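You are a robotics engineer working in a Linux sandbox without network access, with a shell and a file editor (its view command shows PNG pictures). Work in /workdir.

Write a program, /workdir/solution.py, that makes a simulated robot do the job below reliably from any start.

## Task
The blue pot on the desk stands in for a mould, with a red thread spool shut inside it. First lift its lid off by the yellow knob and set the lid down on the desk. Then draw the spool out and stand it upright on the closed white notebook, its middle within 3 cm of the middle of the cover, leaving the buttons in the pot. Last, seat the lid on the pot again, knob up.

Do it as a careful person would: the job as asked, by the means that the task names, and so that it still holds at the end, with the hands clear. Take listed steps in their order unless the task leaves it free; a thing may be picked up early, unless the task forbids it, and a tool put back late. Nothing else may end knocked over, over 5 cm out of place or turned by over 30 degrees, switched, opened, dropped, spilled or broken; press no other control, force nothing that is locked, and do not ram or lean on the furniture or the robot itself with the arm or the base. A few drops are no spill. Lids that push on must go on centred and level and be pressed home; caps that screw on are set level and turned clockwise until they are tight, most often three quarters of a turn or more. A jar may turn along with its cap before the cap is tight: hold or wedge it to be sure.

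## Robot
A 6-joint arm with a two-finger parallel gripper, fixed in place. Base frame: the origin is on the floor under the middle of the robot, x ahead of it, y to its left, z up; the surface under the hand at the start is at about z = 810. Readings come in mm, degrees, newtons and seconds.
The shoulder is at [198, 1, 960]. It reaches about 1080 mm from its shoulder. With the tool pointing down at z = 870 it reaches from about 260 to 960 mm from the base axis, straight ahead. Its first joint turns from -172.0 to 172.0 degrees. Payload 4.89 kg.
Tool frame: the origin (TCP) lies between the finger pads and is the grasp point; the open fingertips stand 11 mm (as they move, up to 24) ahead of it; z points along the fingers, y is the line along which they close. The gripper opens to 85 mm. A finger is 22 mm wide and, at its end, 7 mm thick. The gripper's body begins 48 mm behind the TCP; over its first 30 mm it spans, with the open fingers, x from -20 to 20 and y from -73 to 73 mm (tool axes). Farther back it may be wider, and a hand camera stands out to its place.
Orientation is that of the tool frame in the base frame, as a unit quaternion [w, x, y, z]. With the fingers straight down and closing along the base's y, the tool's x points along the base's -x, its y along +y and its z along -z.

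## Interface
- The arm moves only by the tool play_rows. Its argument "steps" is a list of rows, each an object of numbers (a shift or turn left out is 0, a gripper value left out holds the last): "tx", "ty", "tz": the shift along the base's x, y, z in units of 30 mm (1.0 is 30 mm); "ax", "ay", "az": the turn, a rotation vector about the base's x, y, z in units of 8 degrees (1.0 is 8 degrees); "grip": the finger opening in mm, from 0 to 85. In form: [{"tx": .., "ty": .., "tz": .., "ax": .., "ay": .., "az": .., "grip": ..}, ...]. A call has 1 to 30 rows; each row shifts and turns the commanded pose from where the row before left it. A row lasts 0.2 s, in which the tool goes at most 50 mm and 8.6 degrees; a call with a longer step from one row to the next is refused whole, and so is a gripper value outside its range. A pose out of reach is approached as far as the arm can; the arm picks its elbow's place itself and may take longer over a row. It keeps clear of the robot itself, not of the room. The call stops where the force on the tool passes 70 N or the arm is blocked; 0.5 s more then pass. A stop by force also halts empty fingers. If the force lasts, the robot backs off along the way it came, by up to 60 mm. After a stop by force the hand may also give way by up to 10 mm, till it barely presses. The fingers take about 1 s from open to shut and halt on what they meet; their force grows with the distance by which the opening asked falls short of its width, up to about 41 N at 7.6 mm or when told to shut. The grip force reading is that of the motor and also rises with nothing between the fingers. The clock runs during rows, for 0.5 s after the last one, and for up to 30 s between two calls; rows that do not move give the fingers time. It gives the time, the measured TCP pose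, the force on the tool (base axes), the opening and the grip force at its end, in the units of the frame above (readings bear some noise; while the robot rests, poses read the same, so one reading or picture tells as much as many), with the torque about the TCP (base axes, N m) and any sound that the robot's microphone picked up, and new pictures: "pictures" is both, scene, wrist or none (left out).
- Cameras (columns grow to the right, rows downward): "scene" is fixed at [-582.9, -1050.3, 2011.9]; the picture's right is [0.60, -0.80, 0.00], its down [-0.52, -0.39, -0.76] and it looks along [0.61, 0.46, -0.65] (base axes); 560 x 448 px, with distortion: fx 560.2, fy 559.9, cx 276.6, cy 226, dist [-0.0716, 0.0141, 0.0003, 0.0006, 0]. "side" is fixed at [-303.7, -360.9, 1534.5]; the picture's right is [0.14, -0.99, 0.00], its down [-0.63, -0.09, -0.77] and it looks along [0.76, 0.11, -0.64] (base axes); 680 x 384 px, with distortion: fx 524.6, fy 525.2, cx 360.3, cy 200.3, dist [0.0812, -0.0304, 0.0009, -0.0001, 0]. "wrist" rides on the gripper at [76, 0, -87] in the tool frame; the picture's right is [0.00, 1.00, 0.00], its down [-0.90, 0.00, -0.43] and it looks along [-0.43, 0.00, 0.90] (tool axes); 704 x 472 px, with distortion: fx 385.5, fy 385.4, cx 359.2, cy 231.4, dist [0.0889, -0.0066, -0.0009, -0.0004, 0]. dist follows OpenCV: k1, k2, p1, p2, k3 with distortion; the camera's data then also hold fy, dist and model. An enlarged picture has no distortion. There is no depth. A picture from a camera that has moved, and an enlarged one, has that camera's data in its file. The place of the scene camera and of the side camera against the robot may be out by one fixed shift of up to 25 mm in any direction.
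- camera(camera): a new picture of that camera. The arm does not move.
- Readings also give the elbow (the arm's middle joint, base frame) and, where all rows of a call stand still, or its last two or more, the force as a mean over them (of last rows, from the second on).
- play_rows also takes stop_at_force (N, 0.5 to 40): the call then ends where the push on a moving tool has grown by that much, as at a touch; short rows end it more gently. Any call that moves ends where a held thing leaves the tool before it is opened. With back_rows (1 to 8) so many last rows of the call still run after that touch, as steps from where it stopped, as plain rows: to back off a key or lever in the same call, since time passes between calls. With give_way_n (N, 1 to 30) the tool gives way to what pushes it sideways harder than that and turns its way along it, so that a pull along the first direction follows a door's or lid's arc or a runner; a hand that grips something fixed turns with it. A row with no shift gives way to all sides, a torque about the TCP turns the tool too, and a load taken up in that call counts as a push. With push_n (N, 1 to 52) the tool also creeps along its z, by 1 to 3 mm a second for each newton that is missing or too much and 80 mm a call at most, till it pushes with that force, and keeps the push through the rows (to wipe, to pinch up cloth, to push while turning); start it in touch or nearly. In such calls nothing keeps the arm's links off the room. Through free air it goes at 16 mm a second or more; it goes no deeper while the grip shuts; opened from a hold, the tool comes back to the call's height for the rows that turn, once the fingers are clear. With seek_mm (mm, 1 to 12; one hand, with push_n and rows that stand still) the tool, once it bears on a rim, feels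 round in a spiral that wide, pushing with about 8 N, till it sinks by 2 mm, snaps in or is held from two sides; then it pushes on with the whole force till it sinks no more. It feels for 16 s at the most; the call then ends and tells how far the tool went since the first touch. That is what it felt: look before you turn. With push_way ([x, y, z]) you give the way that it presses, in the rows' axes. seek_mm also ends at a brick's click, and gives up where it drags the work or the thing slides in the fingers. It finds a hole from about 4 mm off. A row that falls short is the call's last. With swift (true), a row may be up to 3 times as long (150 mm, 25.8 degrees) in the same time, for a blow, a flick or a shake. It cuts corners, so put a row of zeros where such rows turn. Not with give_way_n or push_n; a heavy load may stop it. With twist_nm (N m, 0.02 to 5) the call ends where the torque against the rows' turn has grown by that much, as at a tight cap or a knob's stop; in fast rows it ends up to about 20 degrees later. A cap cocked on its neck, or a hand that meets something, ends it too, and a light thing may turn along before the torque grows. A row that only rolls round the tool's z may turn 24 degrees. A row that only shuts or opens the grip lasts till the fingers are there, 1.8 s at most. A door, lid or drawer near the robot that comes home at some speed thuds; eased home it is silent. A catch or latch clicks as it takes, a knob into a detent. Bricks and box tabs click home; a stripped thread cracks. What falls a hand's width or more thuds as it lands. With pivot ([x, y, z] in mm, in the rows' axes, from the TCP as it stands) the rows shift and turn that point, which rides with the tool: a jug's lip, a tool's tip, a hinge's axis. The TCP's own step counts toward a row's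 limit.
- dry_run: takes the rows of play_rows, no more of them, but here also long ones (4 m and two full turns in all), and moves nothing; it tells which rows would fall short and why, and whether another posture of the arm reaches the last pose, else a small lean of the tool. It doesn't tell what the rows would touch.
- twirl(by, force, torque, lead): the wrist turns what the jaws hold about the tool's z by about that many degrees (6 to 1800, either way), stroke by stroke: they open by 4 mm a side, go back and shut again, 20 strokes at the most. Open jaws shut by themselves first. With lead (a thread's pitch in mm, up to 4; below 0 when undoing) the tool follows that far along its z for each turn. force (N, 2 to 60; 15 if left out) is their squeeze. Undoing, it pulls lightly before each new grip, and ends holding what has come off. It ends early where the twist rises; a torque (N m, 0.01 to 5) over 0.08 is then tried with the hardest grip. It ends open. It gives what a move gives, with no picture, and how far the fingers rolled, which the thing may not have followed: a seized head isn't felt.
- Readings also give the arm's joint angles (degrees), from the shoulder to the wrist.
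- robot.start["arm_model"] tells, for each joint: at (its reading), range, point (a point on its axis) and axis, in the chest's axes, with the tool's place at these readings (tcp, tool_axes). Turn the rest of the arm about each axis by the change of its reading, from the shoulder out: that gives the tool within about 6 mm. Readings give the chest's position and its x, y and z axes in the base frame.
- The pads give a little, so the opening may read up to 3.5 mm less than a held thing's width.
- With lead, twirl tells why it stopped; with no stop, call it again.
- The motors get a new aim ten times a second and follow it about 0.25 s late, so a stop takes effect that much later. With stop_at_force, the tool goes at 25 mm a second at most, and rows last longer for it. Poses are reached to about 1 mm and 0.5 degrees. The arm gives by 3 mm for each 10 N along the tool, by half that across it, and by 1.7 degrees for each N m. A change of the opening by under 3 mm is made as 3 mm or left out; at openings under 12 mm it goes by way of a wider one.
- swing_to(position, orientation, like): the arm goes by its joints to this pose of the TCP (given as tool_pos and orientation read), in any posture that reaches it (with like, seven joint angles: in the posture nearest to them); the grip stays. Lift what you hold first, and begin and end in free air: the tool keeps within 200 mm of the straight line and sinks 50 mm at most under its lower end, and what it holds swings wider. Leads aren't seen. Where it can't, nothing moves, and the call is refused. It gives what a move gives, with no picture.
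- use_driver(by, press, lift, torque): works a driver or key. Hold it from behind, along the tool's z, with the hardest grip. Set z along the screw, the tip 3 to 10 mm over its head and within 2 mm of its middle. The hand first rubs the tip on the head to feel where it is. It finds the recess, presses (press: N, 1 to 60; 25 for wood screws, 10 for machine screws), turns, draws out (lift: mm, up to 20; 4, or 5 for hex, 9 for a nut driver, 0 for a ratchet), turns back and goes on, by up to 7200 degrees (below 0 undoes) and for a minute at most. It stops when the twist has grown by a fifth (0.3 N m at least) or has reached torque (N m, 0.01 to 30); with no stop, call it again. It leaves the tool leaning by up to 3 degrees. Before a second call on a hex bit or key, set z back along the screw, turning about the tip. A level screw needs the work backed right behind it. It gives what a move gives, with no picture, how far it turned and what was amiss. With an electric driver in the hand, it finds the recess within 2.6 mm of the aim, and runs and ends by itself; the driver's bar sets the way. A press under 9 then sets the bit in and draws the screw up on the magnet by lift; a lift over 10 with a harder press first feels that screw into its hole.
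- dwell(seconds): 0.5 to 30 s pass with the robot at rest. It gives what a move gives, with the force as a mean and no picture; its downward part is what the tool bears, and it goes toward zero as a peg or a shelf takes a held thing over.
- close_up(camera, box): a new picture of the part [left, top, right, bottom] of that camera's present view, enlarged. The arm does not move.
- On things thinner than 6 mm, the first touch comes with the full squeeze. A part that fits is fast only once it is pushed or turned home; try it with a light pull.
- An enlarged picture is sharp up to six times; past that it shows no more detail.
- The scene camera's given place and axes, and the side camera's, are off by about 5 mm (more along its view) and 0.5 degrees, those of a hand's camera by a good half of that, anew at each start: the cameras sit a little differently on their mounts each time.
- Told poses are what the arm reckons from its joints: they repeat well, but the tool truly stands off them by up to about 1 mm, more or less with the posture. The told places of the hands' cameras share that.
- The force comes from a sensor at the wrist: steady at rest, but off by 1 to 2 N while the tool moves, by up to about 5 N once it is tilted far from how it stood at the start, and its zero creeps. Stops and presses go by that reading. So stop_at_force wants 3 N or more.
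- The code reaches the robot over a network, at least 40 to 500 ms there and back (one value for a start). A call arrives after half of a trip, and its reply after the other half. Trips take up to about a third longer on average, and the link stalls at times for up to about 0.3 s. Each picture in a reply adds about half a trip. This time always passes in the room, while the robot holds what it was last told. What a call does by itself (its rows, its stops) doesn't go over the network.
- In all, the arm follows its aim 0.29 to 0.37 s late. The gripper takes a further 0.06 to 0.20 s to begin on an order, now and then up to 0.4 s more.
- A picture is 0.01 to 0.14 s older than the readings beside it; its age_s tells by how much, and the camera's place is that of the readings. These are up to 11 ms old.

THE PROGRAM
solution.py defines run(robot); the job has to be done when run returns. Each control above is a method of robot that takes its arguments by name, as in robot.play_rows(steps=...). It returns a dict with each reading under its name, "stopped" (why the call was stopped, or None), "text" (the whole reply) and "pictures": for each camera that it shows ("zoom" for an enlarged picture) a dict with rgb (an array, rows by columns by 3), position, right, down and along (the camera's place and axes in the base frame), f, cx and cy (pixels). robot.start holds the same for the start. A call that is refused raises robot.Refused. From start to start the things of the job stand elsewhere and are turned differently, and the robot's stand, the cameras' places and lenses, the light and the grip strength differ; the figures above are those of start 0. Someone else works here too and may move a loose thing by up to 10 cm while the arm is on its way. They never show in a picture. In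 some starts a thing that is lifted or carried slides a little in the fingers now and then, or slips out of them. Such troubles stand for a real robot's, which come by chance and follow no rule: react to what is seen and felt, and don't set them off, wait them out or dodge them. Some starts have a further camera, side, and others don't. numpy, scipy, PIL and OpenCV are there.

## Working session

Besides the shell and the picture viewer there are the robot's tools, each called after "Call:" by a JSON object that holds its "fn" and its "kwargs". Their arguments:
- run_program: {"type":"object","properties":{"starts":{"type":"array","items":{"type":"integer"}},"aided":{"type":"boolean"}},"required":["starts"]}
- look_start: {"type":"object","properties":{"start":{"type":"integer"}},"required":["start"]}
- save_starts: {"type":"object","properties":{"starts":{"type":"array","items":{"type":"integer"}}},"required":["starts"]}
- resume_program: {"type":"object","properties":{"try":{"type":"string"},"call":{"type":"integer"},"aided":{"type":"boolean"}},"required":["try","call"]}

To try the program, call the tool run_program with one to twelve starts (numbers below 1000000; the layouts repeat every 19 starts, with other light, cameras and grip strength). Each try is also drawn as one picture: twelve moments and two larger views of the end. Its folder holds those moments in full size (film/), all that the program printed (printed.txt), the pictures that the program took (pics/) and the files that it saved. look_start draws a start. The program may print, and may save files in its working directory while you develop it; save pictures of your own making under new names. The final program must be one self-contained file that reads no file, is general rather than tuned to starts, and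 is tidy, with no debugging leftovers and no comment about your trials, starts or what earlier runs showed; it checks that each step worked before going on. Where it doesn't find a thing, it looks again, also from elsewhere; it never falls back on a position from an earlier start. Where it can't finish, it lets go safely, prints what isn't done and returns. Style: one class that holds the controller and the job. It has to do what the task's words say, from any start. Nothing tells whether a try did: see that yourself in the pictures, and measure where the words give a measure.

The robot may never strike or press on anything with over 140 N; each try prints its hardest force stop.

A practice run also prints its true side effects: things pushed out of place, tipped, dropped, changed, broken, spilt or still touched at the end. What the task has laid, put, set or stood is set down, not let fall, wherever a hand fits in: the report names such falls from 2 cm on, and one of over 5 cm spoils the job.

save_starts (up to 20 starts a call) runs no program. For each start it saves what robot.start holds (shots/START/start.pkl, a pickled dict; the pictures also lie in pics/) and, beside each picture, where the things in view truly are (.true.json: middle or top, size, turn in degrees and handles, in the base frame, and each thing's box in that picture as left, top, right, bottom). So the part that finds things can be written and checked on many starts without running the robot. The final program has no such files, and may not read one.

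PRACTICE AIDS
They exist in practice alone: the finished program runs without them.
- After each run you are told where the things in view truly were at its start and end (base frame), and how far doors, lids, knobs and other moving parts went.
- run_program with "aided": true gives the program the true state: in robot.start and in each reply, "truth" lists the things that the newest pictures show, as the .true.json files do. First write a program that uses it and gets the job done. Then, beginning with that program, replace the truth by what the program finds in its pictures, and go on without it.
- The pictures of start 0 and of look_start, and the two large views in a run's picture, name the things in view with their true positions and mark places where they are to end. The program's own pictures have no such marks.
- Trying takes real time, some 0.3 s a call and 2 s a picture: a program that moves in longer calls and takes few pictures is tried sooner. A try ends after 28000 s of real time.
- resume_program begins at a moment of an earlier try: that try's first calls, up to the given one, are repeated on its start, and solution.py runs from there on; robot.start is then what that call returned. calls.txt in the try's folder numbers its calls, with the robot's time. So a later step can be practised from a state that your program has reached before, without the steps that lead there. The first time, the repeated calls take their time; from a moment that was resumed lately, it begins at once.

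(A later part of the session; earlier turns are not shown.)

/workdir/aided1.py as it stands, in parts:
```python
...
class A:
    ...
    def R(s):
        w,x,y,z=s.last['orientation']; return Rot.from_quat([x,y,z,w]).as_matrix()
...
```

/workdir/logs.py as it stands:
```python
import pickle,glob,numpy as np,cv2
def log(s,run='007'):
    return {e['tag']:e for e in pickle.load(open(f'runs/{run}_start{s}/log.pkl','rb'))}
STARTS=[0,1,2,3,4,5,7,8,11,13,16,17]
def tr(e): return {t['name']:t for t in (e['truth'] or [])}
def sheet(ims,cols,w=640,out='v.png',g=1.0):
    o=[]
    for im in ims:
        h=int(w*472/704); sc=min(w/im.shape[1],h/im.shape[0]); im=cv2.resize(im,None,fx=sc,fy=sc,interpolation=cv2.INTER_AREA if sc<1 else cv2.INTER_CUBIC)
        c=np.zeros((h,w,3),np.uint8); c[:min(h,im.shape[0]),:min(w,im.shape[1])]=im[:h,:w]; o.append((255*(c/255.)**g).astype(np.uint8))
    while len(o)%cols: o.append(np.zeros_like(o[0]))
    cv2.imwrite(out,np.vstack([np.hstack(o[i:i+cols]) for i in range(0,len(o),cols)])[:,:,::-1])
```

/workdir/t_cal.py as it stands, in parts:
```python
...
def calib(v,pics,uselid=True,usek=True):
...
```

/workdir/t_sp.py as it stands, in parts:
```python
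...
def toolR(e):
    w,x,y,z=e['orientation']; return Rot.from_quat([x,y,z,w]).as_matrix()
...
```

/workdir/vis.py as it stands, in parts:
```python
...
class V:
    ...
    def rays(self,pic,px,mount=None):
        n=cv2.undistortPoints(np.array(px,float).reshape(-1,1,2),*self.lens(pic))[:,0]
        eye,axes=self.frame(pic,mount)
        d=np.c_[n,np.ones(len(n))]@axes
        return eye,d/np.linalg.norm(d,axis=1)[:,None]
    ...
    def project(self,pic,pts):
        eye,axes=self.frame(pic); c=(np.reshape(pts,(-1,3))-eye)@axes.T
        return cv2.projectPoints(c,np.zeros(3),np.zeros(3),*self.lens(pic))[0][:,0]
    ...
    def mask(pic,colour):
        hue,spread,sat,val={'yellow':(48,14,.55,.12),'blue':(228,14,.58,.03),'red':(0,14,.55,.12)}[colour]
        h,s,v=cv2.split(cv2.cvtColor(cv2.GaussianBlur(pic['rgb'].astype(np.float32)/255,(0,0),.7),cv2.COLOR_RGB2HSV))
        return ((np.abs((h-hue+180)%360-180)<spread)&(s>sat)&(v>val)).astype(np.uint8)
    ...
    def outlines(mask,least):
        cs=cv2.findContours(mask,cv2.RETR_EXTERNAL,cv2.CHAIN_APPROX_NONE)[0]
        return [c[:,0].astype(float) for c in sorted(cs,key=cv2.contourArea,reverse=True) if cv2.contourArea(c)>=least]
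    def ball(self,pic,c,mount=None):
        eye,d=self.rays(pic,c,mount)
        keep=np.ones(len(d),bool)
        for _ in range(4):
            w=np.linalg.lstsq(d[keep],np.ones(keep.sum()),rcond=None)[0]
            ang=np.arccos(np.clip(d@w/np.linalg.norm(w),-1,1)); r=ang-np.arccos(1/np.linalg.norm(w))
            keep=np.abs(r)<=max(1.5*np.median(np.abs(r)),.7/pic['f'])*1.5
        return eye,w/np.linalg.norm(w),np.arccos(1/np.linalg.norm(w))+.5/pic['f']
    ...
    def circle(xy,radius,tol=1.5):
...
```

View /workdir/v.png

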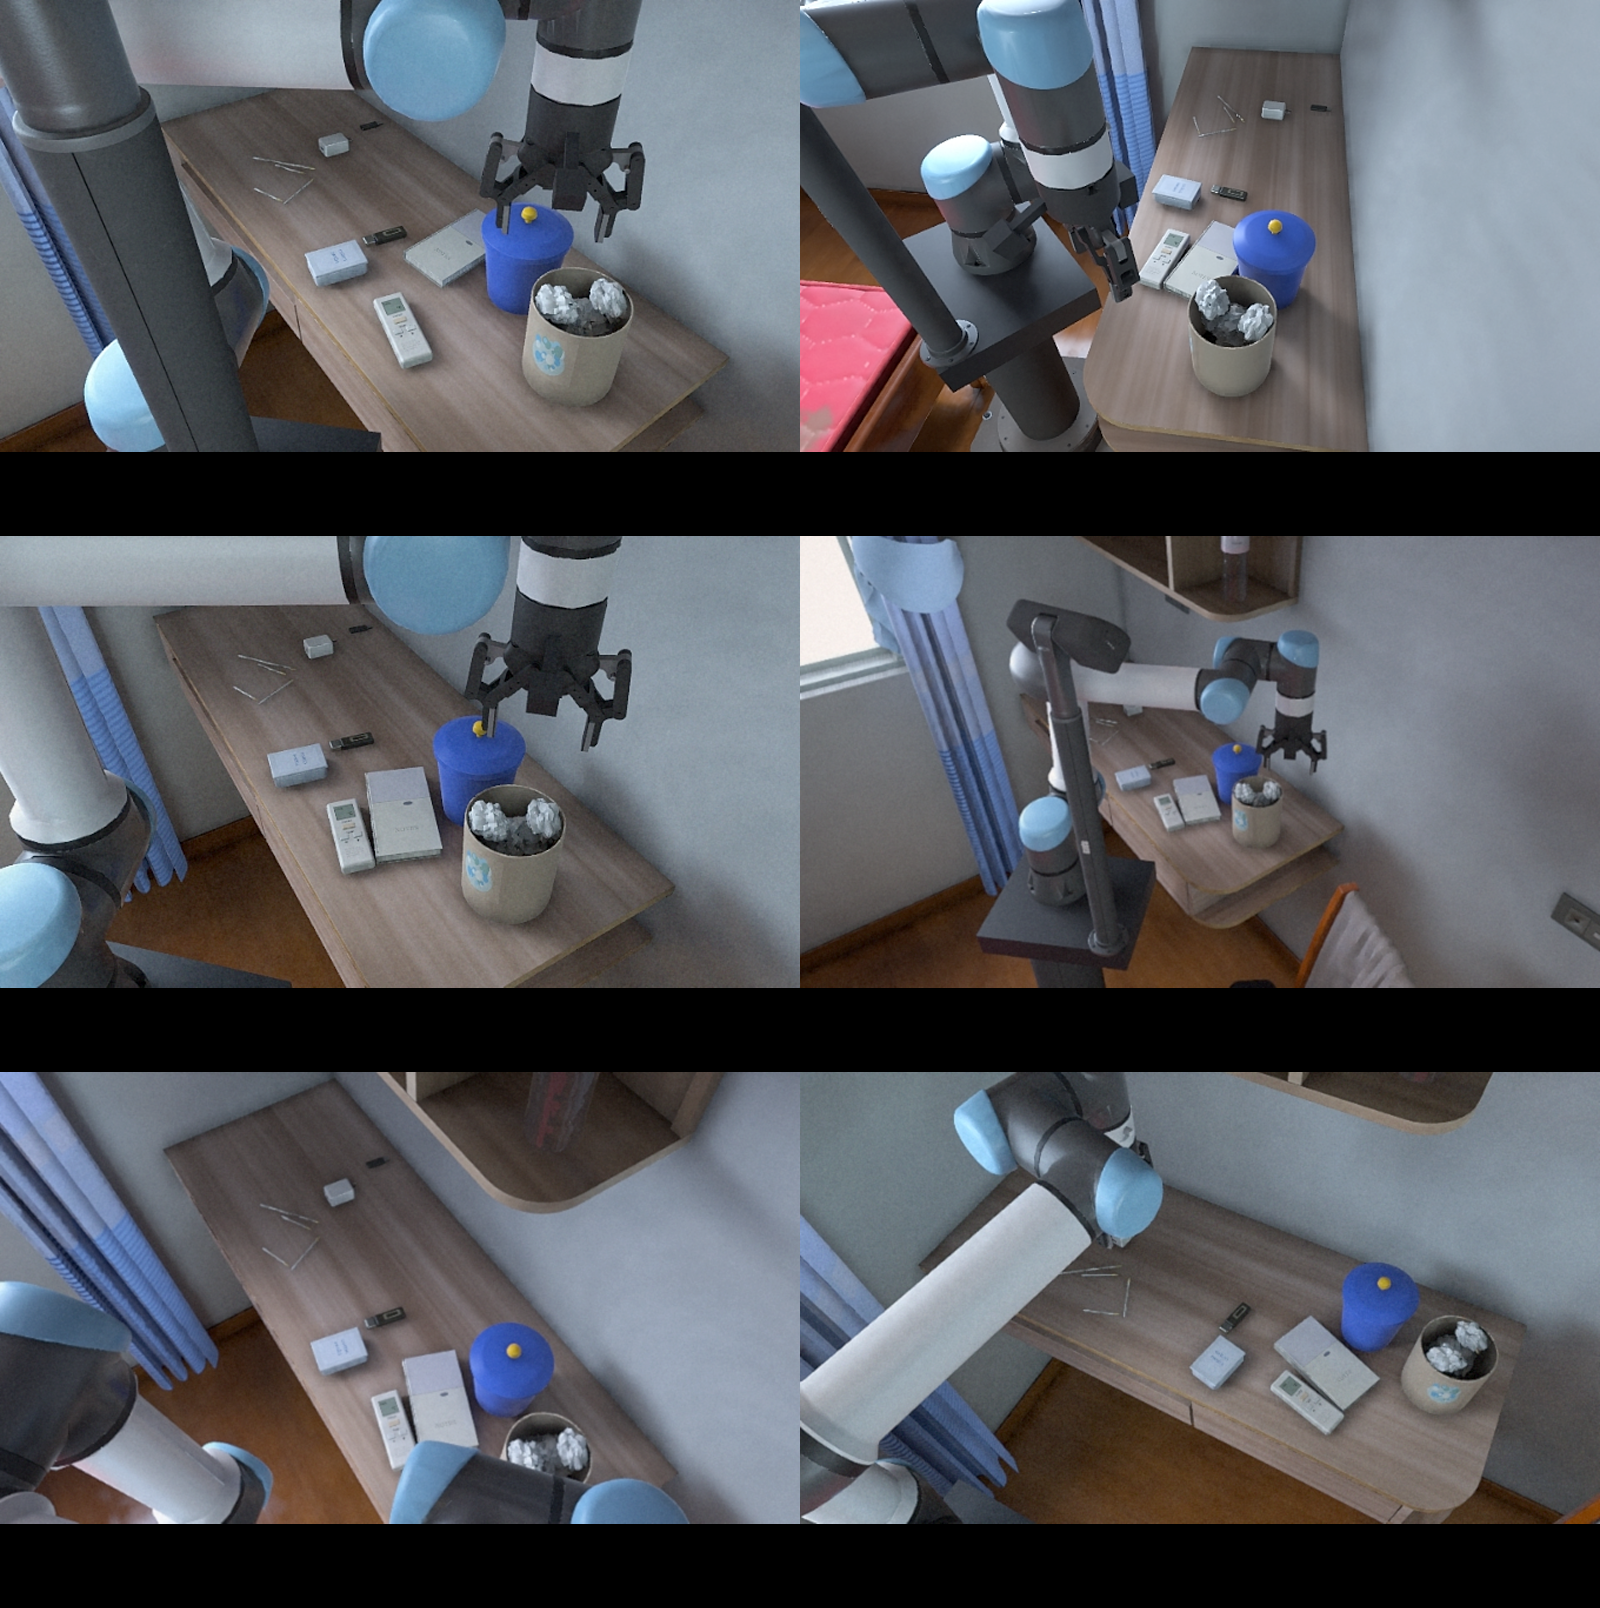

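```bash
cd /workdir; cat > t_desk.py <<'E'
from t_cal import *
def chroma(p):
    a=np.log(cv2.GaussianBlur(p['rgb'].astype(np.float32),(0,0),1.5)+4)
    return a[...,0]-a[...,1], a[...,1]-a[...,2], a.mean(2)
cm=lambda a,lo,hi: cv2.applyColorMap(np.clip((a-lo)/(hi-lo)*255,0,255).astype(np.uint8),cv2.COLORMAP_TURBO)[:,:,::-1]
ims=[]
for row,(s,t) in enumerate([(0,'cal0'),(1,'survey0'),(8,'survey1'),(17,'survey0')]):
    p=log(s)[t]['pics']['wrist']; a,b,l=chroma(p)
    g=np.hypot(cv2.Sobel(l,-1,1,0),cv2.Sobel(l,-1,0,1))/8
    ims+=[p['rgb'],cm(a,-.2,.3),cm(b,-.25,.25),cm(g,0,.1)]
sheet(ims,4,w=420)
E
python t_desk.py 2>&1 | tail -3
```

```text
(no output)
```

View /workdir/v.png

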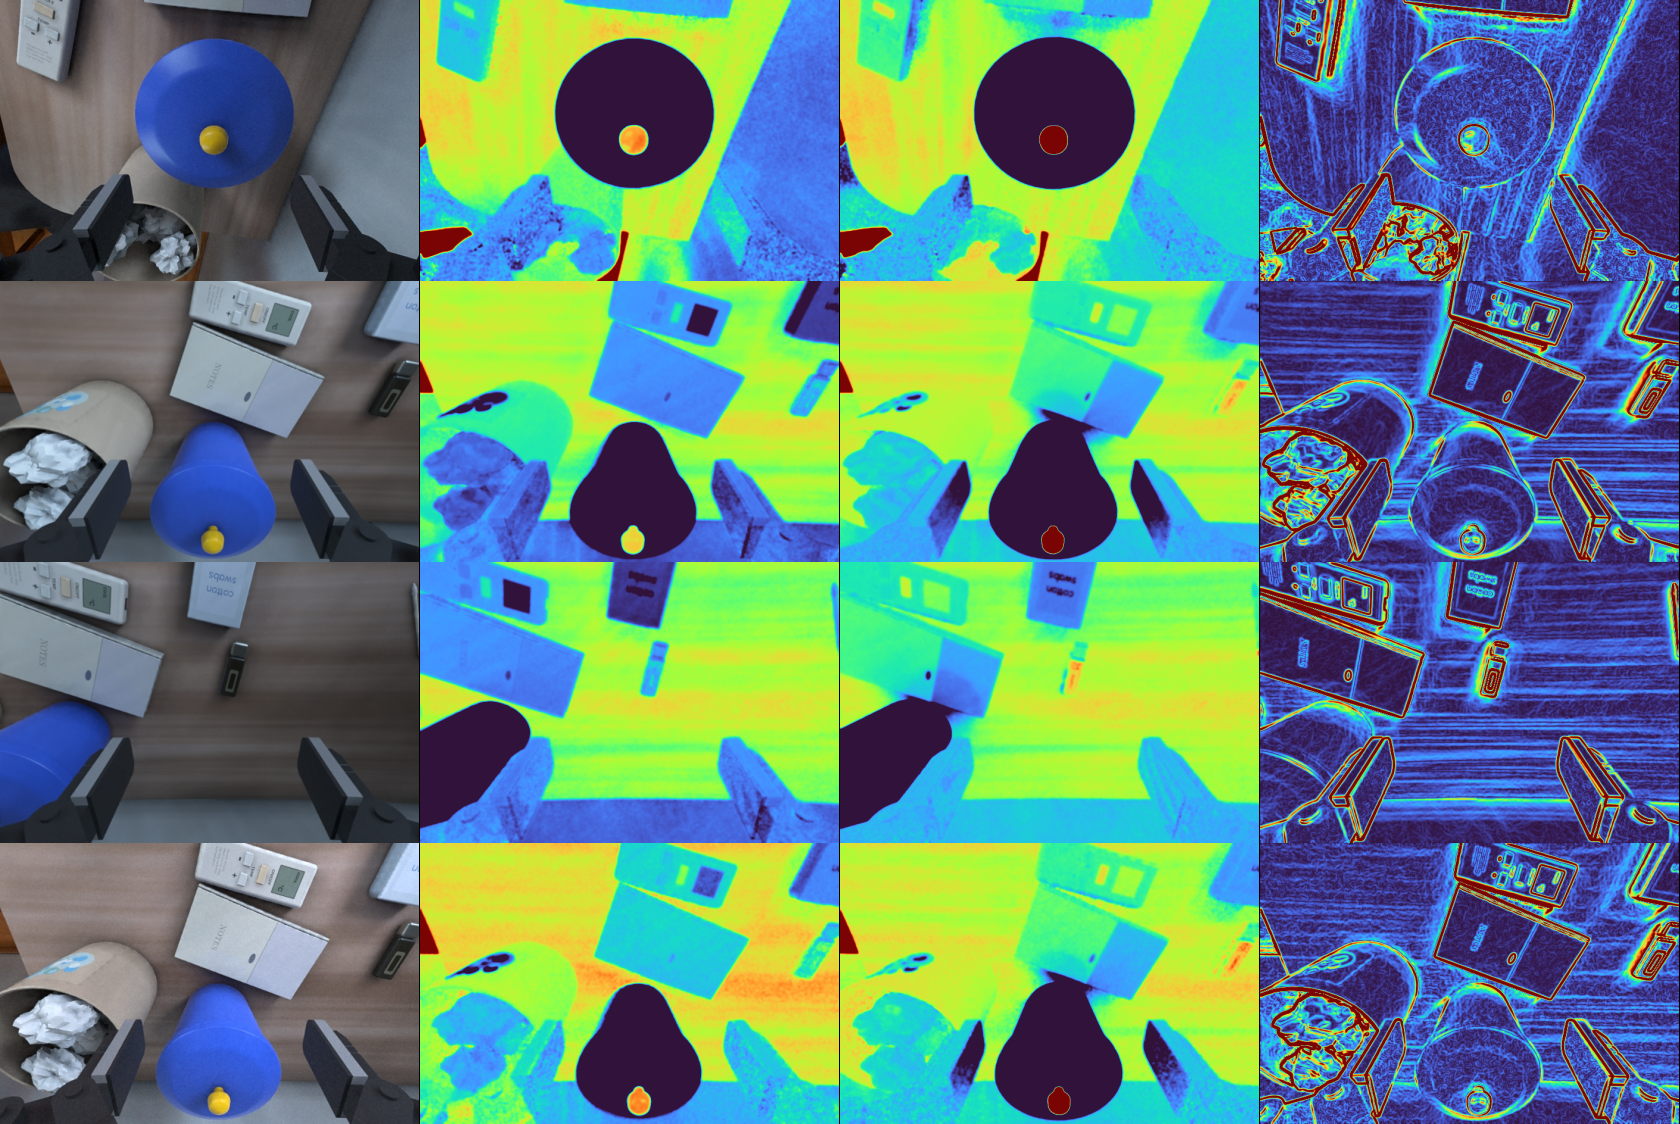

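```bash
cd /workdir; python - <<'E'
from logs import *
np.set_printoptions(precision=1,suppress=True,linewidth=220)
for s in STARTS[:8]:
    L=log(s); k=np.array(tr(L['cal2'])['pot lid']['handles'][0])
    print(s,*[np.array(L[t]['tool_pos'])-[k[0],k[1],z] for t,z in [('cal0',1045),('cal1',1045),('cal2',1045),('cal3',1005),('atknob',989),('lidup',1025),('pot0',1045),('pot1',980),('pot2',900),('pot3',878.5),('pinch',878.5),('lift0',890),('lift1',1030)]])
E
head -40 runs/007_start1/calls.txt
```

```text
0 [-0.7 -0.7 -0.3] [-0.5 -0.4 -0.4] [-0.6 -0.3 -0.2] [-0.4 -0.3 -0.4] [-0.6 -0.4 -0.4] [-0.6  0.   0.3] [-1.  -0.2  0.3] [-0.6  0.1 -0.7] [-0.7  0.   0.1] [-0.8 -0.3  0.7] [-1.   0.  -0.1] [-0.9  0.2 -0.3] [-0.9  0.5  0.1]
1 [-0.9 -0.2  0.5] [-0.7  0.1  0.3] [-0.7  0.2  0.2] [-0.8  0.1  0. ] [-0.6 -0.2  1. ] [-0.6  0.2  0.2] [-0.6 -0.5 -0.5] [-0.7 -0.5  0. ] [-0.4  0.   0.2] [-0.3 -0.1  0.6] [-0.5  0.2 -0.7] [-0.5  0.  -0.4] [-0.9  0.1 -0.6]
2 [-0.6 -0.1 -0.2] [-0.6 -0.1 -0.1] [-0.7 -0.4  0. ] [-0.8 -0.5 -0.3] [-0.5 -0.5 -0.2] [-0.7 -0.4 -0.2] [-0.6 -0.5 -0.3] [-1.  -0.3 -0.8] [-1.1 -0.5 -0.5] [-0.8 -0.3  0.5] [-0.9  0.  -0.8] [-0.7 -0.5 -0.2] [-0.7 -0.4 -0.3]
3 [-1.4 -0.3  0.1] [-0.5 -0.5  0. ] [-0.5  0.2  0.1] [-0.3 -0.1  0.5] [-0.3 -0.1 -0.3] [-0.4  0.  -0.2] [-0.7 -0.1  0.1] [-0.6 -0.1  0. ] [-1.4  0.  -0.2] [-0.8  0.2  0.1] [-0.8  0.2 -0.1] [-0.8  0.5 -0.4] [-0.7  0.3 -0.1]
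4 [-0.8 -1.5  0.3] [-0.5 -1.2  0. ] [-0.5 -1.1 -0.1] [-0.4 -1.2  0.3] [-0.6 -1.   0.1] [-0.8 -0.6  0.3] [-1.2 -1.  -0.6] [-1.  -1.  -0.5] [-0.4 -0.6 -0.3] [-0.4 -0.6  0.5] [-0.5 -0.6 -0.8] [-0.3 -0.5  0.1] [-0.6 -0.6 -0.3]
5 [-1.3 -0.5 -0.5] [-0.8 -0.2 -0.4] [-0.9 -0.6 -0.2] [-0.8 -0.6 -0.7] [-0.7 -0.7  0. ] [-0.9 -0.4 -1. ] [-1.5  0.   0.7] [-1.1 -0.1  0.4] [-0.5 -0.7 -0.2] [-0.6 -0.6  0.9] [-0.8 -0.6  0.7] [-0.6 -0.4  0.4] [-0.7 -0.2  0.4]
7 [-0.9 -0.6  0.3] [-0.6 -0.3  0.2] [-0.6 -0.2  0.2] [-0.6 -0.5 -0.1] [-0.7 -0.5  0.2] [-0.9 -0.3  0. ] [-0.5 -0.3  0.6] [-0.7 -0.6  0.2] [-0.2 -0.1  0.9] [-0.3 -0.3  0.9] [-0.3 -0.3  0.6] [-0.3 -0.3  0.6] [-0.4 -0.4  0.6]
8 [-0.4 -0.4 -0.4] [-0.3 -0.1 -0.3] [-0.4  0.  -0.2] [-0.2 -0.6 -0.5] [-0.1 -0.8  0.1] [-0.3 -0.3 -0.5] [-1.  -0.2  0.1] [-0.6 -0.5  0.6] [-0.3 -0.6  0.2] [-0.5 -0.8  0.5] [-0.6 -0.7  0.1] [-0.4 -0.5 -0.1] [-0.3 -0.3 -0.1]
1 2.0 s play_rows
2 4.5 s play_rows
3 7.1 s play_rows
4 10.3 s play_rows
5 15.5 s play_rows
6 18.5 s play_rows
7 19.9 s play_rows
8 21.1 s play_rows
9 22.9 s play_rows
10 24.7 s play_rows
11 28.1 s play_rows
12 30.1 s play_rows
13 32.2 s play_rows
14 33.7 s play_rows
15 35.9 s play_rows
16 39.3 s play_rows
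17 40.9 s play_rows
18 42.5 s play_rows
19 44.3 s play_rows
20 45.8 s play_rows
21 47.9 s play_rows
22 49.5 s play_rows
23 51.5 s play_rows
24 53.5 s play_rows
25 55.5 s play_rows
26 57.8 s play_rows
27 59.4 s play_rows
28 61.7 s play_rows
29 63.7 s play_rows
30 67.1 s play_rows
31 69.2 s play_rows
32 70.6 s play_rows
33 72.6 s play_rows
34 74.7 s play_rows
35 78.1 s play_rows
36 79.3 s play_rows
37 81.3 s play_rows
38 83.1 s play_rows
39 84.4 s play_rows
```

```bash
cd /workdir; cat > t_lid.py <<'E'
from t_cal import *
def lid_pose(v,p,R=68.3,drop=32,free=False):
    c=v.outlines(v.mask(p,'yellow'),30)[0]
    e,d,a=v.ball(p,c); dist=10.4/np.sin(a); k=e+d*dist
    px=v.project(p,k)[0]
    b=min(v.outlines(v.mask(p,'blue'),500),key=lambda o:-cv2.pointPolygonTest(o.astype(np.float32),tuple(px),True))
    b=b[(b>1).all(1)&(b<np.array(p['rgb'].shape[1::-1])-2).all(1)][::3]
    _,r=v.rays(p,b)
    def gaps(x):
        n=np.r_[x[1:3],1]; n/=np.linalg.norm(n); c=e+d*x[0]-drop*n
        return np.linalg.norm(e+r*(((c-e)@n)/(r@n))[:,None]-c,axis=1)-R
    x=min(([dist*s,0,0] for s in np.arange(.85,1.25,.01)),key=lambda x:np.minimum(np.abs(gaps(x)),4).sum())
    for sc in(3,1,.5): x=least_squares(gaps,x,loss='arctan',f_scale=sc,x_scale=[100,1,1]).x
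    return e+d*x[0],np.degrees(x[1:3]),np.mean(np.abs(gaps(x))<1)
if __name__=='__main__':
  np.set_printoptions(precision=1,suppress=True,linewidth=250)
  from t_sp import toolR
  for s in STARTS:
    L=log(s); v=V(); x,c,rr=calib(v,[L[t]['pics']['wrist'] for t in['cal0','cal1','cal2','cal3']],False)
    o=[]
    for t in('cal2','cal3','lidover','lidleft','lid1','lid4','end'):
        try:
            k,tl,q=lid_pose(v,L[t]['pics']['wrist']); T=tr(L[t])['pot lid']; R=toolR(L[t])
            o.append(f"{t}:{(k-T['handles'][0])@R*[1,1,-1]}{tl@R[:2,:2]}/{T['tilt']} {q:.1f}")
        except Exception as ex: o.append(t+' none')
    print(s,*o)
E
python t_lid.py
```

```text
0 cal2 none cal3 none lidover none lidleft none lid1 none lid4 none end none
1 cal2 none cal3 none lidover none lidleft none lid1 none lid4 none end none
2 cal2 none cal3 none lidover none lidleft none lid1 none lid4 none end none
3 cal2 none cal3 none lidover none lidleft none lid1 none lid4 none end none
4 cal2 none cal3 none lidover none lidleft none lid1 none lid4 none end none
5 cal2 none cal3 none lidover none lidleft none lid1 none lid4 none end none
7 cal2 none cal3 none lidover none lidleft none lid1 none lid4 none end none
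8 cal2 none cal3 none lidover none lidleft none lid1 none lid4 none end none
11 cal2 none cal3 none lidover none lidleft none lid1 none lid4 none end none
13 cal2 none cal3 none lidover none lidleft none lid1 none lid4 none end none
16 cal2 none cal3 none lidover none lidleft none lid1 none lid4 none end none
17 cal2 none cal3 none lidover none lidleft none lid1 none lid4 none end none
```

```bash
cd /workdir; sed -i "s/o.append(t+' none')/o.append(t+' '+repr(ex)[:60])/; s/T\['tilt'\]/T.get('tilt')/" t_lid.py; python t_lid.py | head -20
```

```text
0 cal2 UFuncTypeError(<ufunc 'divide'>, 'same_kind', dtype('float64 cal3 UFuncTypeError(<ufunc 'divide'>, 'same_kind', dtype('float64 lidover UFuncTypeError(<ufunc 'divide'>, 'same_kind', dtype('float64 lidleft UFuncTypeError(<ufunc 'divide'>, 'same_kind', dtype('float64 lid1 UFuncTypeError(<ufunc 'divide'>, 'same_kind', dtype('float64 lid4 UFuncTypeError(<ufunc 'divide'>, 'same_kind', dtype('float64 end UFuncTypeError(<ufunc 'divide'>, 'same_kind', dtype('float64
1 cal2 UFuncTypeError(<ufunc 'divide'>, 'same_kind', dtype('float64 cal3 UFuncTypeError(<ufunc 'divide'>, 'same_kind', dtype('float64 lidover UFuncTypeError(<ufunc 'divide'>, 'same_kind', dtype('float64 lidleft UFuncTypeError(<ufunc 'divide'>, 'same_kind', dtype('float64 lid1 UFuncTypeError(<ufunc 'divide'>, 'same_kind', dtype('float64 lid4 UFuncTypeError(<ufunc 'divide'>, 'same_kind', dtype('float64 end UFuncTypeError(<ufunc 'divide'>, 'same_kind', dtype('float64
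2 cal2 UFuncTypeError(<ufunc 'divide'>, 'same_kind', dtype('float64 cal3 UFuncTypeError(<ufunc 'divide'>, 'same_kind', dtype('float64 lidover UFuncTypeError(<ufunc 'divide'>, 'same_kind', dtype('float64 lidleft UFuncTypeError(<ufunc 'divide'>, 'same_kind', dtype('float64 lid1 UFuncTypeError(<ufunc 'divide'>, 'same_kind', dtype('float64 lid4 UFuncTypeError(<ufunc 'divide'>, 'same_kind', dtype('float64 end UFuncTypeError(<ufunc 'divide'>, 'same_kind', dtype('float64
3 cal2 UFuncTypeError(<ufunc 'divide'>, 'same_kind', dtype('float64 cal3 UFuncTypeError(<ufunc 'divide'>, 'same_kind', dtype('float64 lidover UFuncTypeError(<ufunc 'divide'>, 'same_kind', dtype('float64 lidleft UFuncTypeError(<ufunc 'divide'>, 'same_kind', dtype('float64 lid1 UFuncTypeError(<ufunc 'divide'>, 'same_kind', dtype('float64 lid4 UFuncTypeError(<ufunc 'divide'>, 'same_kind', dtype('float64 end UFuncTypeError(<ufunc 'divide'>, 'same_kind', dtype('float64
4 cal2 UFuncTypeError(<ufunc 'divide'>, 'same_kind', dtype('float64 cal3 UFuncTypeError(<ufunc 'divide'>, 'same_kind', dtype('float64 lidover UFuncTypeError(<ufunc 'divide'>, 'same_kind', dtype('float64 lidleft UFuncTypeError(<ufunc 'divide'>, 'same_kind', dtype('float64 lid1 UFuncTypeError(<ufunc 'divide'>, 'same_kind', dtype('float64 lid4 IndexError('list index out of range') end IndexError('list index out of range')
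5 cal2 UFuncTypeError(<ufunc 'divide'>, 'same_kind', dtype('float64 cal3 UFuncTypeError(<ufunc 'divide'>, 'same_kind', dtype('float64 lidover UFuncTypeError(<ufunc 'divide'>, 'same_kind', dtype('float64 lidleft UFuncTypeError(<ufunc 'divide'>, 'same_kind', dtype('float64 lid1 UFuncTypeError(<ufunc 'divide'>, 'same_kind', dtype('float64 lid4 IndexError('list index out of range') end IndexError('list index out of range')
7 cal2 UFuncTypeError(<ufunc 'divide'>, 'same_kind', dtype('float64 cal3 UFuncTypeError(<ufunc 'divide'>, 'same_kind', dtype('float64 lidover UFuncTypeError(<ufunc 'divide'>, 'same_kind', dtype('float64 lidleft UFuncTypeError(<ufunc 'divide'>, 'same_kind', dtype('float64 lid1 UFuncTypeError(<ufunc 'divide'>, 'same_kind', dtype('float64 lid4 UFuncTypeError(<ufunc 'divide'>, 'same_kind', dtype('float64 end UFuncTypeError(<ufunc 'divide'>, 'same_kind', dtype('float64
8 cal2 UFuncTypeError(<ufunc 'divide'>, 'same_kind', dtype('float64 cal3 UFuncTypeError(<ufunc 'divide'>, 'same_kind', dtype('float64 lidover UFuncTypeError(<ufunc 'divide'>, 'same_kind', dtype('float64 lidleft UFuncTypeError(<ufunc 'divide'>, 'same_kind', dtype('float64 lid1 UFuncTypeError(<ufunc 'divide'>, 'same_kind', dtype('float64 lid4 UFuncTypeError(<ufunc 'divide'>, 'same_kind', dtype('float64 end UFuncTypeError(<ufunc 'divide'>, 'same_kind', dtype('float64
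11 cal2 UFuncTypeError(<ufunc 'divide'>, 'same_kind', dtype('float64 cal3 UFuncTypeError(<ufunc 'divide'>, 'same_kind', dtype('float64 lidover UFuncTypeError(<ufunc 'divide'>, 'same_kind', dtype('float64 lidleft UFuncTypeError(<ufunc 'divide'>, 'same_kind', dtype('float64 lid1 UFuncTypeError(<ufunc 'divide'>, 'same_kind', dtype('float64 lid4 UFuncTypeError(<ufunc 'divide'>, 'same_kind', dtype('float64 end UFuncTypeError(<ufunc 'divide'>, 'same_kind', dtype('float64
13 cal2 UFuncTypeError(<ufunc 'divide'>, 'same_kind', dtype('float64 cal3 UFuncTypeError(<ufunc 'divide'>, 'same_kind', dtype('float64 lidover UFuncTypeError(<ufunc 'divide'>, 'same_kind', dtype('float64 lidleft UFuncTypeError(<ufunc 'divide'>, 'same_kind', dtype('float64 lid1 UFuncTypeError(<ufunc 'divide'>, 'same_kind', dtype('float64 lid4 UFuncTypeError(<ufunc 'divide'>, 'same_kind', dtype('float64 end UFuncTypeError(<ufunc 'divide'>, 'same_kind', dtype('float64
16 cal2 UFuncTypeError(<ufunc 'divide'>, 'same_kind', dtype('float64 cal3 UFuncTypeError(<ufunc 'divide'>, 'same_kind', dtype('float64 lidover UFuncTypeError(<ufunc 'divide'>, 'same_kind', dtype('float64 lidleft UFuncTypeError(<ufunc 'divide'>, 'same_kind', dtype('float64 lid1 UFuncTypeError(<ufunc 'divide'>, 'same_kind', dtype('float64 lid4 UFuncTypeError(<ufunc 'divide'>, 'same_kind', dtype('float64 end UFuncTypeError(<ufunc 'divide'>, 'same_kind', dtype('float64
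17 cal2 UFuncTypeError(<ufunc 'divide'>, 'same_kind', dtype('float64 cal3 UFuncTypeError(<ufunc 'divide'>, 'same_kind', dtype('float64 lidover UFuncTypeError(<ufunc 'divide'>, 'same_kind', dtype('float64 lidleft UFuncTypeError(<ufunc 'divide'>, 'same_kind', dtype('float64 lid1 UFuncTypeError(<ufunc 'divide'>, 'same_kind', dtype('float64 lid4 IndexError('list index out of range') end IndexError('list index out of range')
```

```bash
cd /workdir; sed -i "s/np.r_\[x\[1:3\],1\]/np.r_[x[1:3],1.]/; s/repr(ex)\[:60\]/repr(ex)[:8]/" t_lid.py; python t_lid.py | head -20
```

```text
0 cal2:[ 1.4 -1.2  3.6][ 1.1 -0. ]/0 0.9 cal3:[ 1.8 -1.2  3.2][1.1 0.1]/0 0.7 lidover:[ 2.8 -1.8  3.2][ 4.1 -1.9]/2 0.5 lidleft:[ 1.2 -2.   3.7][ 0.5 -0.1]/0 0.8 lid1:[ 1.  -2.1  3.9][ 0.8 -0.1]/0 0.7 lid4:[ 4.3 -1.9  4. ][ 4.1 -1.6]/1 0.5 end:[ 2.1 -1.5  4. ][ 0.8 -0. ]/0 0.8
1 cal2:[1.1 0.4 1.5][ 0.8 -0.2]/0 0.9 cal3:[1.4 0.3 1.5][ 0.8 -0.3]/0 0.6 lidover:[ 2.5 -0.2  0.5][ 4.3 -0.7]/0 0.5 lidleft:[0.3 0.6 2.1][ 0.6 -0.3]/0 0.9 lid1:[ 0.5 -0.1  1.2][ 0.8 -0.3]/0 0.8 lid4:[ 3.2 -0.4  1.8][ 3.4 -0.5]/0 0.6 end:[1.1 0.2 1.6][ 0.7 -0.3]/0 0.8
2 cal2:[ 1.6 -0.   2.8][ 0.8 -0.4]/0 0.9 cal3:[ 1.9 -0.1  2.6][ 1.  -0.3]/0 0.7 lidover:[ 3.8 -0.2  2.5][ 4.5 -0.5]/0 0.6 lidleft:[1.4 0.9 2. ][ 0.8 -0.2]/0 0.9 lid1:[ 1.7 -0.1  2.5][ 1.  -0.3]/0 0.7 lid4:[3.7 0.2 3.1][2.9 2.9]/3 0.6 end:[1.  0.3 2.8][ 0.8 -0.3]/0 0.8
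3 cal2:[1.3 0.  2.4][ 0.4 -0. ]/0 0.9 cal3:[ 1.4 -0.1  2. ][ 0.3 -0.2]/0 0.7 lidover:[2.9 0.  3.1][4.1 0.3]/0 0.6 lidleft:[1.5 0.2 2.3][ 0.3 -0.1]/0 0.8 lid1:[1.4 0.1 2.1][ 0.6 -0.1]/0 0.7 lid4:[3.7 0.1 2.2][ 2.9 -0.2]/0 0.6 end:[1.1 0.  2.4][ 0.3 -0. ]/0 0.9
4 cal2:[2.2 0.4 3.2][ 0.7 -0.2]/0 1.0 cal3:[2.4 0.4 3.1][ 0.8 -0.3]/0 0.7 lidover:[4.7 0.2 3.5][5.1 0.1]/0 0.6 lidleft:[1.9 0.2 3.6][ 0.5 -0.2]/0 0.9 lid1:[ 6.4 -6.4  3.1][ 1.7 -0.3]/0 0.7 lid4 IndexErr end IndexErr
5 cal2:[2.5 0.4 4.6][0.7 0. ]/0 0.9 cal3:[3.1 0.3 4.5][ 0.8 -0. ]/0 0.6 lidover:[5.1 0.4 4.8][4.6 2. ]/2 0.5 lidleft:[2.9 0.3 4.2][0.5 0.2]/0 0.8 lid1:[3.1 0.4 4.3][ 0.9 -0.1]/0 0.7 lid4 IndexErr end IndexErr
7 cal2:[1.8 0.5 3.4][ 0.9 -0.2]/0 0.9 cal3:[2.2 0.6 3.1][ 1.  -0.2]/0 0.6 lidover:[3.7 0.3 3.5][4.7 2.1]/2 0.6 lidleft:[0.4 0.9 3. ][ 1.  -0.3]/0 0.8 lid1:[1.3 0.2 2.6][ 1.1 -0.1]/0 0.7 lid4:[ 3.8 -0.   3.2][ 3.3 -0.4]/0 0.6 end:[1.1 0.7 3.2][ 0.9 -0.1]/0 0.8
8 cal2:[ 1.3 -0.2  1.8][0.7 0.1]/0 1.0 cal3:[ 1.3 -0.2  1.7][0.8 0. ]/0 0.7 lidover:[3.6 0.5 1.6][4.  0.5]/0 0.6 lidleft:[ 1.5 -0.2  2.5][ 0.7 -0. ]/0 0.9 lid1:[ 1.4 -0.1  2. ][0.8 0. ]/0 0.8 lid4:[ 3.4 -0.4  1.8][ 3.4 -0.3]/0 0.6 end:[ 1.  -0.1  1.9][0.7 0.1]/0 0.9
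11 cal2:[ 1.5 -0.7  3.4][1. 0.]/0 1.0 cal3:[ 2.  -0.7  3.3][ 1.1 -0. ]/0 0.7 lidover:[ 3.9 -0.6  4. ][4.8 0.1]/0 0.6 lidleft:[ 0.3 -0.7  3.4][ 1.1 -0.1]/0 0.8 lid1:[ 1.1 -0.6  3.3][ 1.2 -0. ]/0 0.7 lid4:[ 3.8 -1.1  3.7][ 3.9 -0.4]/0 0.6 end:[ 0.9 -0.3  3.7][ 1. -0.]/0 0.9
13 cal2:[1.5 0.9 1.7][ 0.6 -0.1]/0 0.9 cal3:[1.8 0.9 1.7][ 0.5 -0.2]/0 0.6 lidover:[2.9 1.2 1.2][3.  0.5]/0 0.6 lidleft:[1.3 0.4 0.9][0.5 0.1]/0 0.8 lid1:[1.7 0.3 1.5][ 0.8 -0. ]/0 0.7 lid4:[2.4 0.5 2.3][ 2.9 -1.7]/2 0.7 end:[1.  0.1 1.6][ 0.6 -0.1]/0 0.8
16 cal2:[0.2 0.2 1. ][ 0.7 -0. ]/0 0.9 cal3:[0.4 0.  0.9][ 0.6 -0.1]/0 0.7 lidover:[2.9 0.3 1.3][ 4.5 -0.2]/0 0.6 lidleft:[ 0.5  0.5 -0.3][ 0.7 -0. ]/0 0.8 lid1:[0.4 5.3 0.4][1.  0.9]/0 0.6 lid4:[-0.1 -0.9 -1.8][ 0.7 -1.4]/0 0.7 end:[ 1.6 -1.6  1.1][-0.1 -0.5]/0 0.6
17 cal2:[0.9 0.2 1.9][ 0.5 -0.3]/0 0.9 cal3:[1.4 0.1 2.3][ 1.4 -0.3]/0 0.5 lidover:[ 2.3 -0.5  2.4][ 3.5 -0.5]/0 0.5 lidleft:[1.2 0.7 1.2][ 0.7 -0.3]/0 0.8 lid1:[ 2.1 -0.7  1.9][ 1.8 -0.8]/0 0.6 lid4 IndexErr end IndexErr
```

```bash
cd /workdir; python - <<'E'
from t_cal import *
ims=[]
for s,t in [(1,'book3'),(1,'book2'),(0,'lid0'),(0,'lid1'),(0,'lidleft'),(17,'book3')]:
    L=log(s); v=V(); calib(v,[L[t]['pics']['wrist'] for t in['cal0','cal1','cal2','cal3']],False)
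    p=L[t]['pics']['wrist']; T=tr(L[t]).get('thread spool'); print(s,t,T)
    if T is None: continue
    u,w=v.project(p,T['centre'])[0]; h=70 if t in('book2','lid1') else 40
    M=np.array([[240/h,0,240-u*240/h],[0,240/h,240-w*240/h]])
    im=cv2.warpAffine(p['rgb'],M,(480,480),flags=cv2.INTER_CUBIC)
    a=np.radians(np.arange(0,360,15))
    if T['tilt']<5:
      for z,r in((-21.5,14),(-16,14),(16,14),(21.5,14)):
        px=v.project(p,np.array(T['centre'])+np.c_[r*np.cos(a),r*np.sin(a),0*a+z])
        for q in px@M[:,:2].T+M[:,2]: cv2.circle(im,tuple(q.round().astype(int)),1,(0,255,0),-1)
    ims.append(im)
cv2.imwrite('v.png',np.hstack(ims)[:,:,::-1])
E
```

```text
1 book3 {'name': 'thread spool', 'centre': [360.0, -316.0, 850.0], 'size': [28.0, 28.0, 43.0], 'yaw': -148.0, 'tilt': 0, 'foot_top_z': [829.0, 872.0]}
1 book2 {'name': 'thread spool', 'centre': [360.0, -316.0, 850.0], 'size': [28.0, 28.0, 43.0], 'yaw': -148.0, 'tilt': 0, 'foot_top_z': [829.0, 872.0]}
0 lid0 {'name': 'thread spool', 'centre': [632.0, -196.0, 824.0], 'size': [28.0, 28.0, 43.0], 'yaw': 153.0, 'tilt': 90, 'foot_top_z': [805.0, 843.0]}
0 lid1 {'name': 'thread spool', 'centre': [632.0, -196.0, 824.0], 'size': [28.0, 28.0, 43.0], 'yaw': 153.0, 'tilt': 90, 'foot_top_z': [805.0, 843.0]}
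0 lidleft None
17 book3 {'name': 'thread spool', 'centre': [286.0, 630.0, 850.0], 'size': [28.0, 28.0, 43.0], 'yaw': -12.0, 'tilt': 0, 'foot_top_z': [829.0, 872.0]}
```

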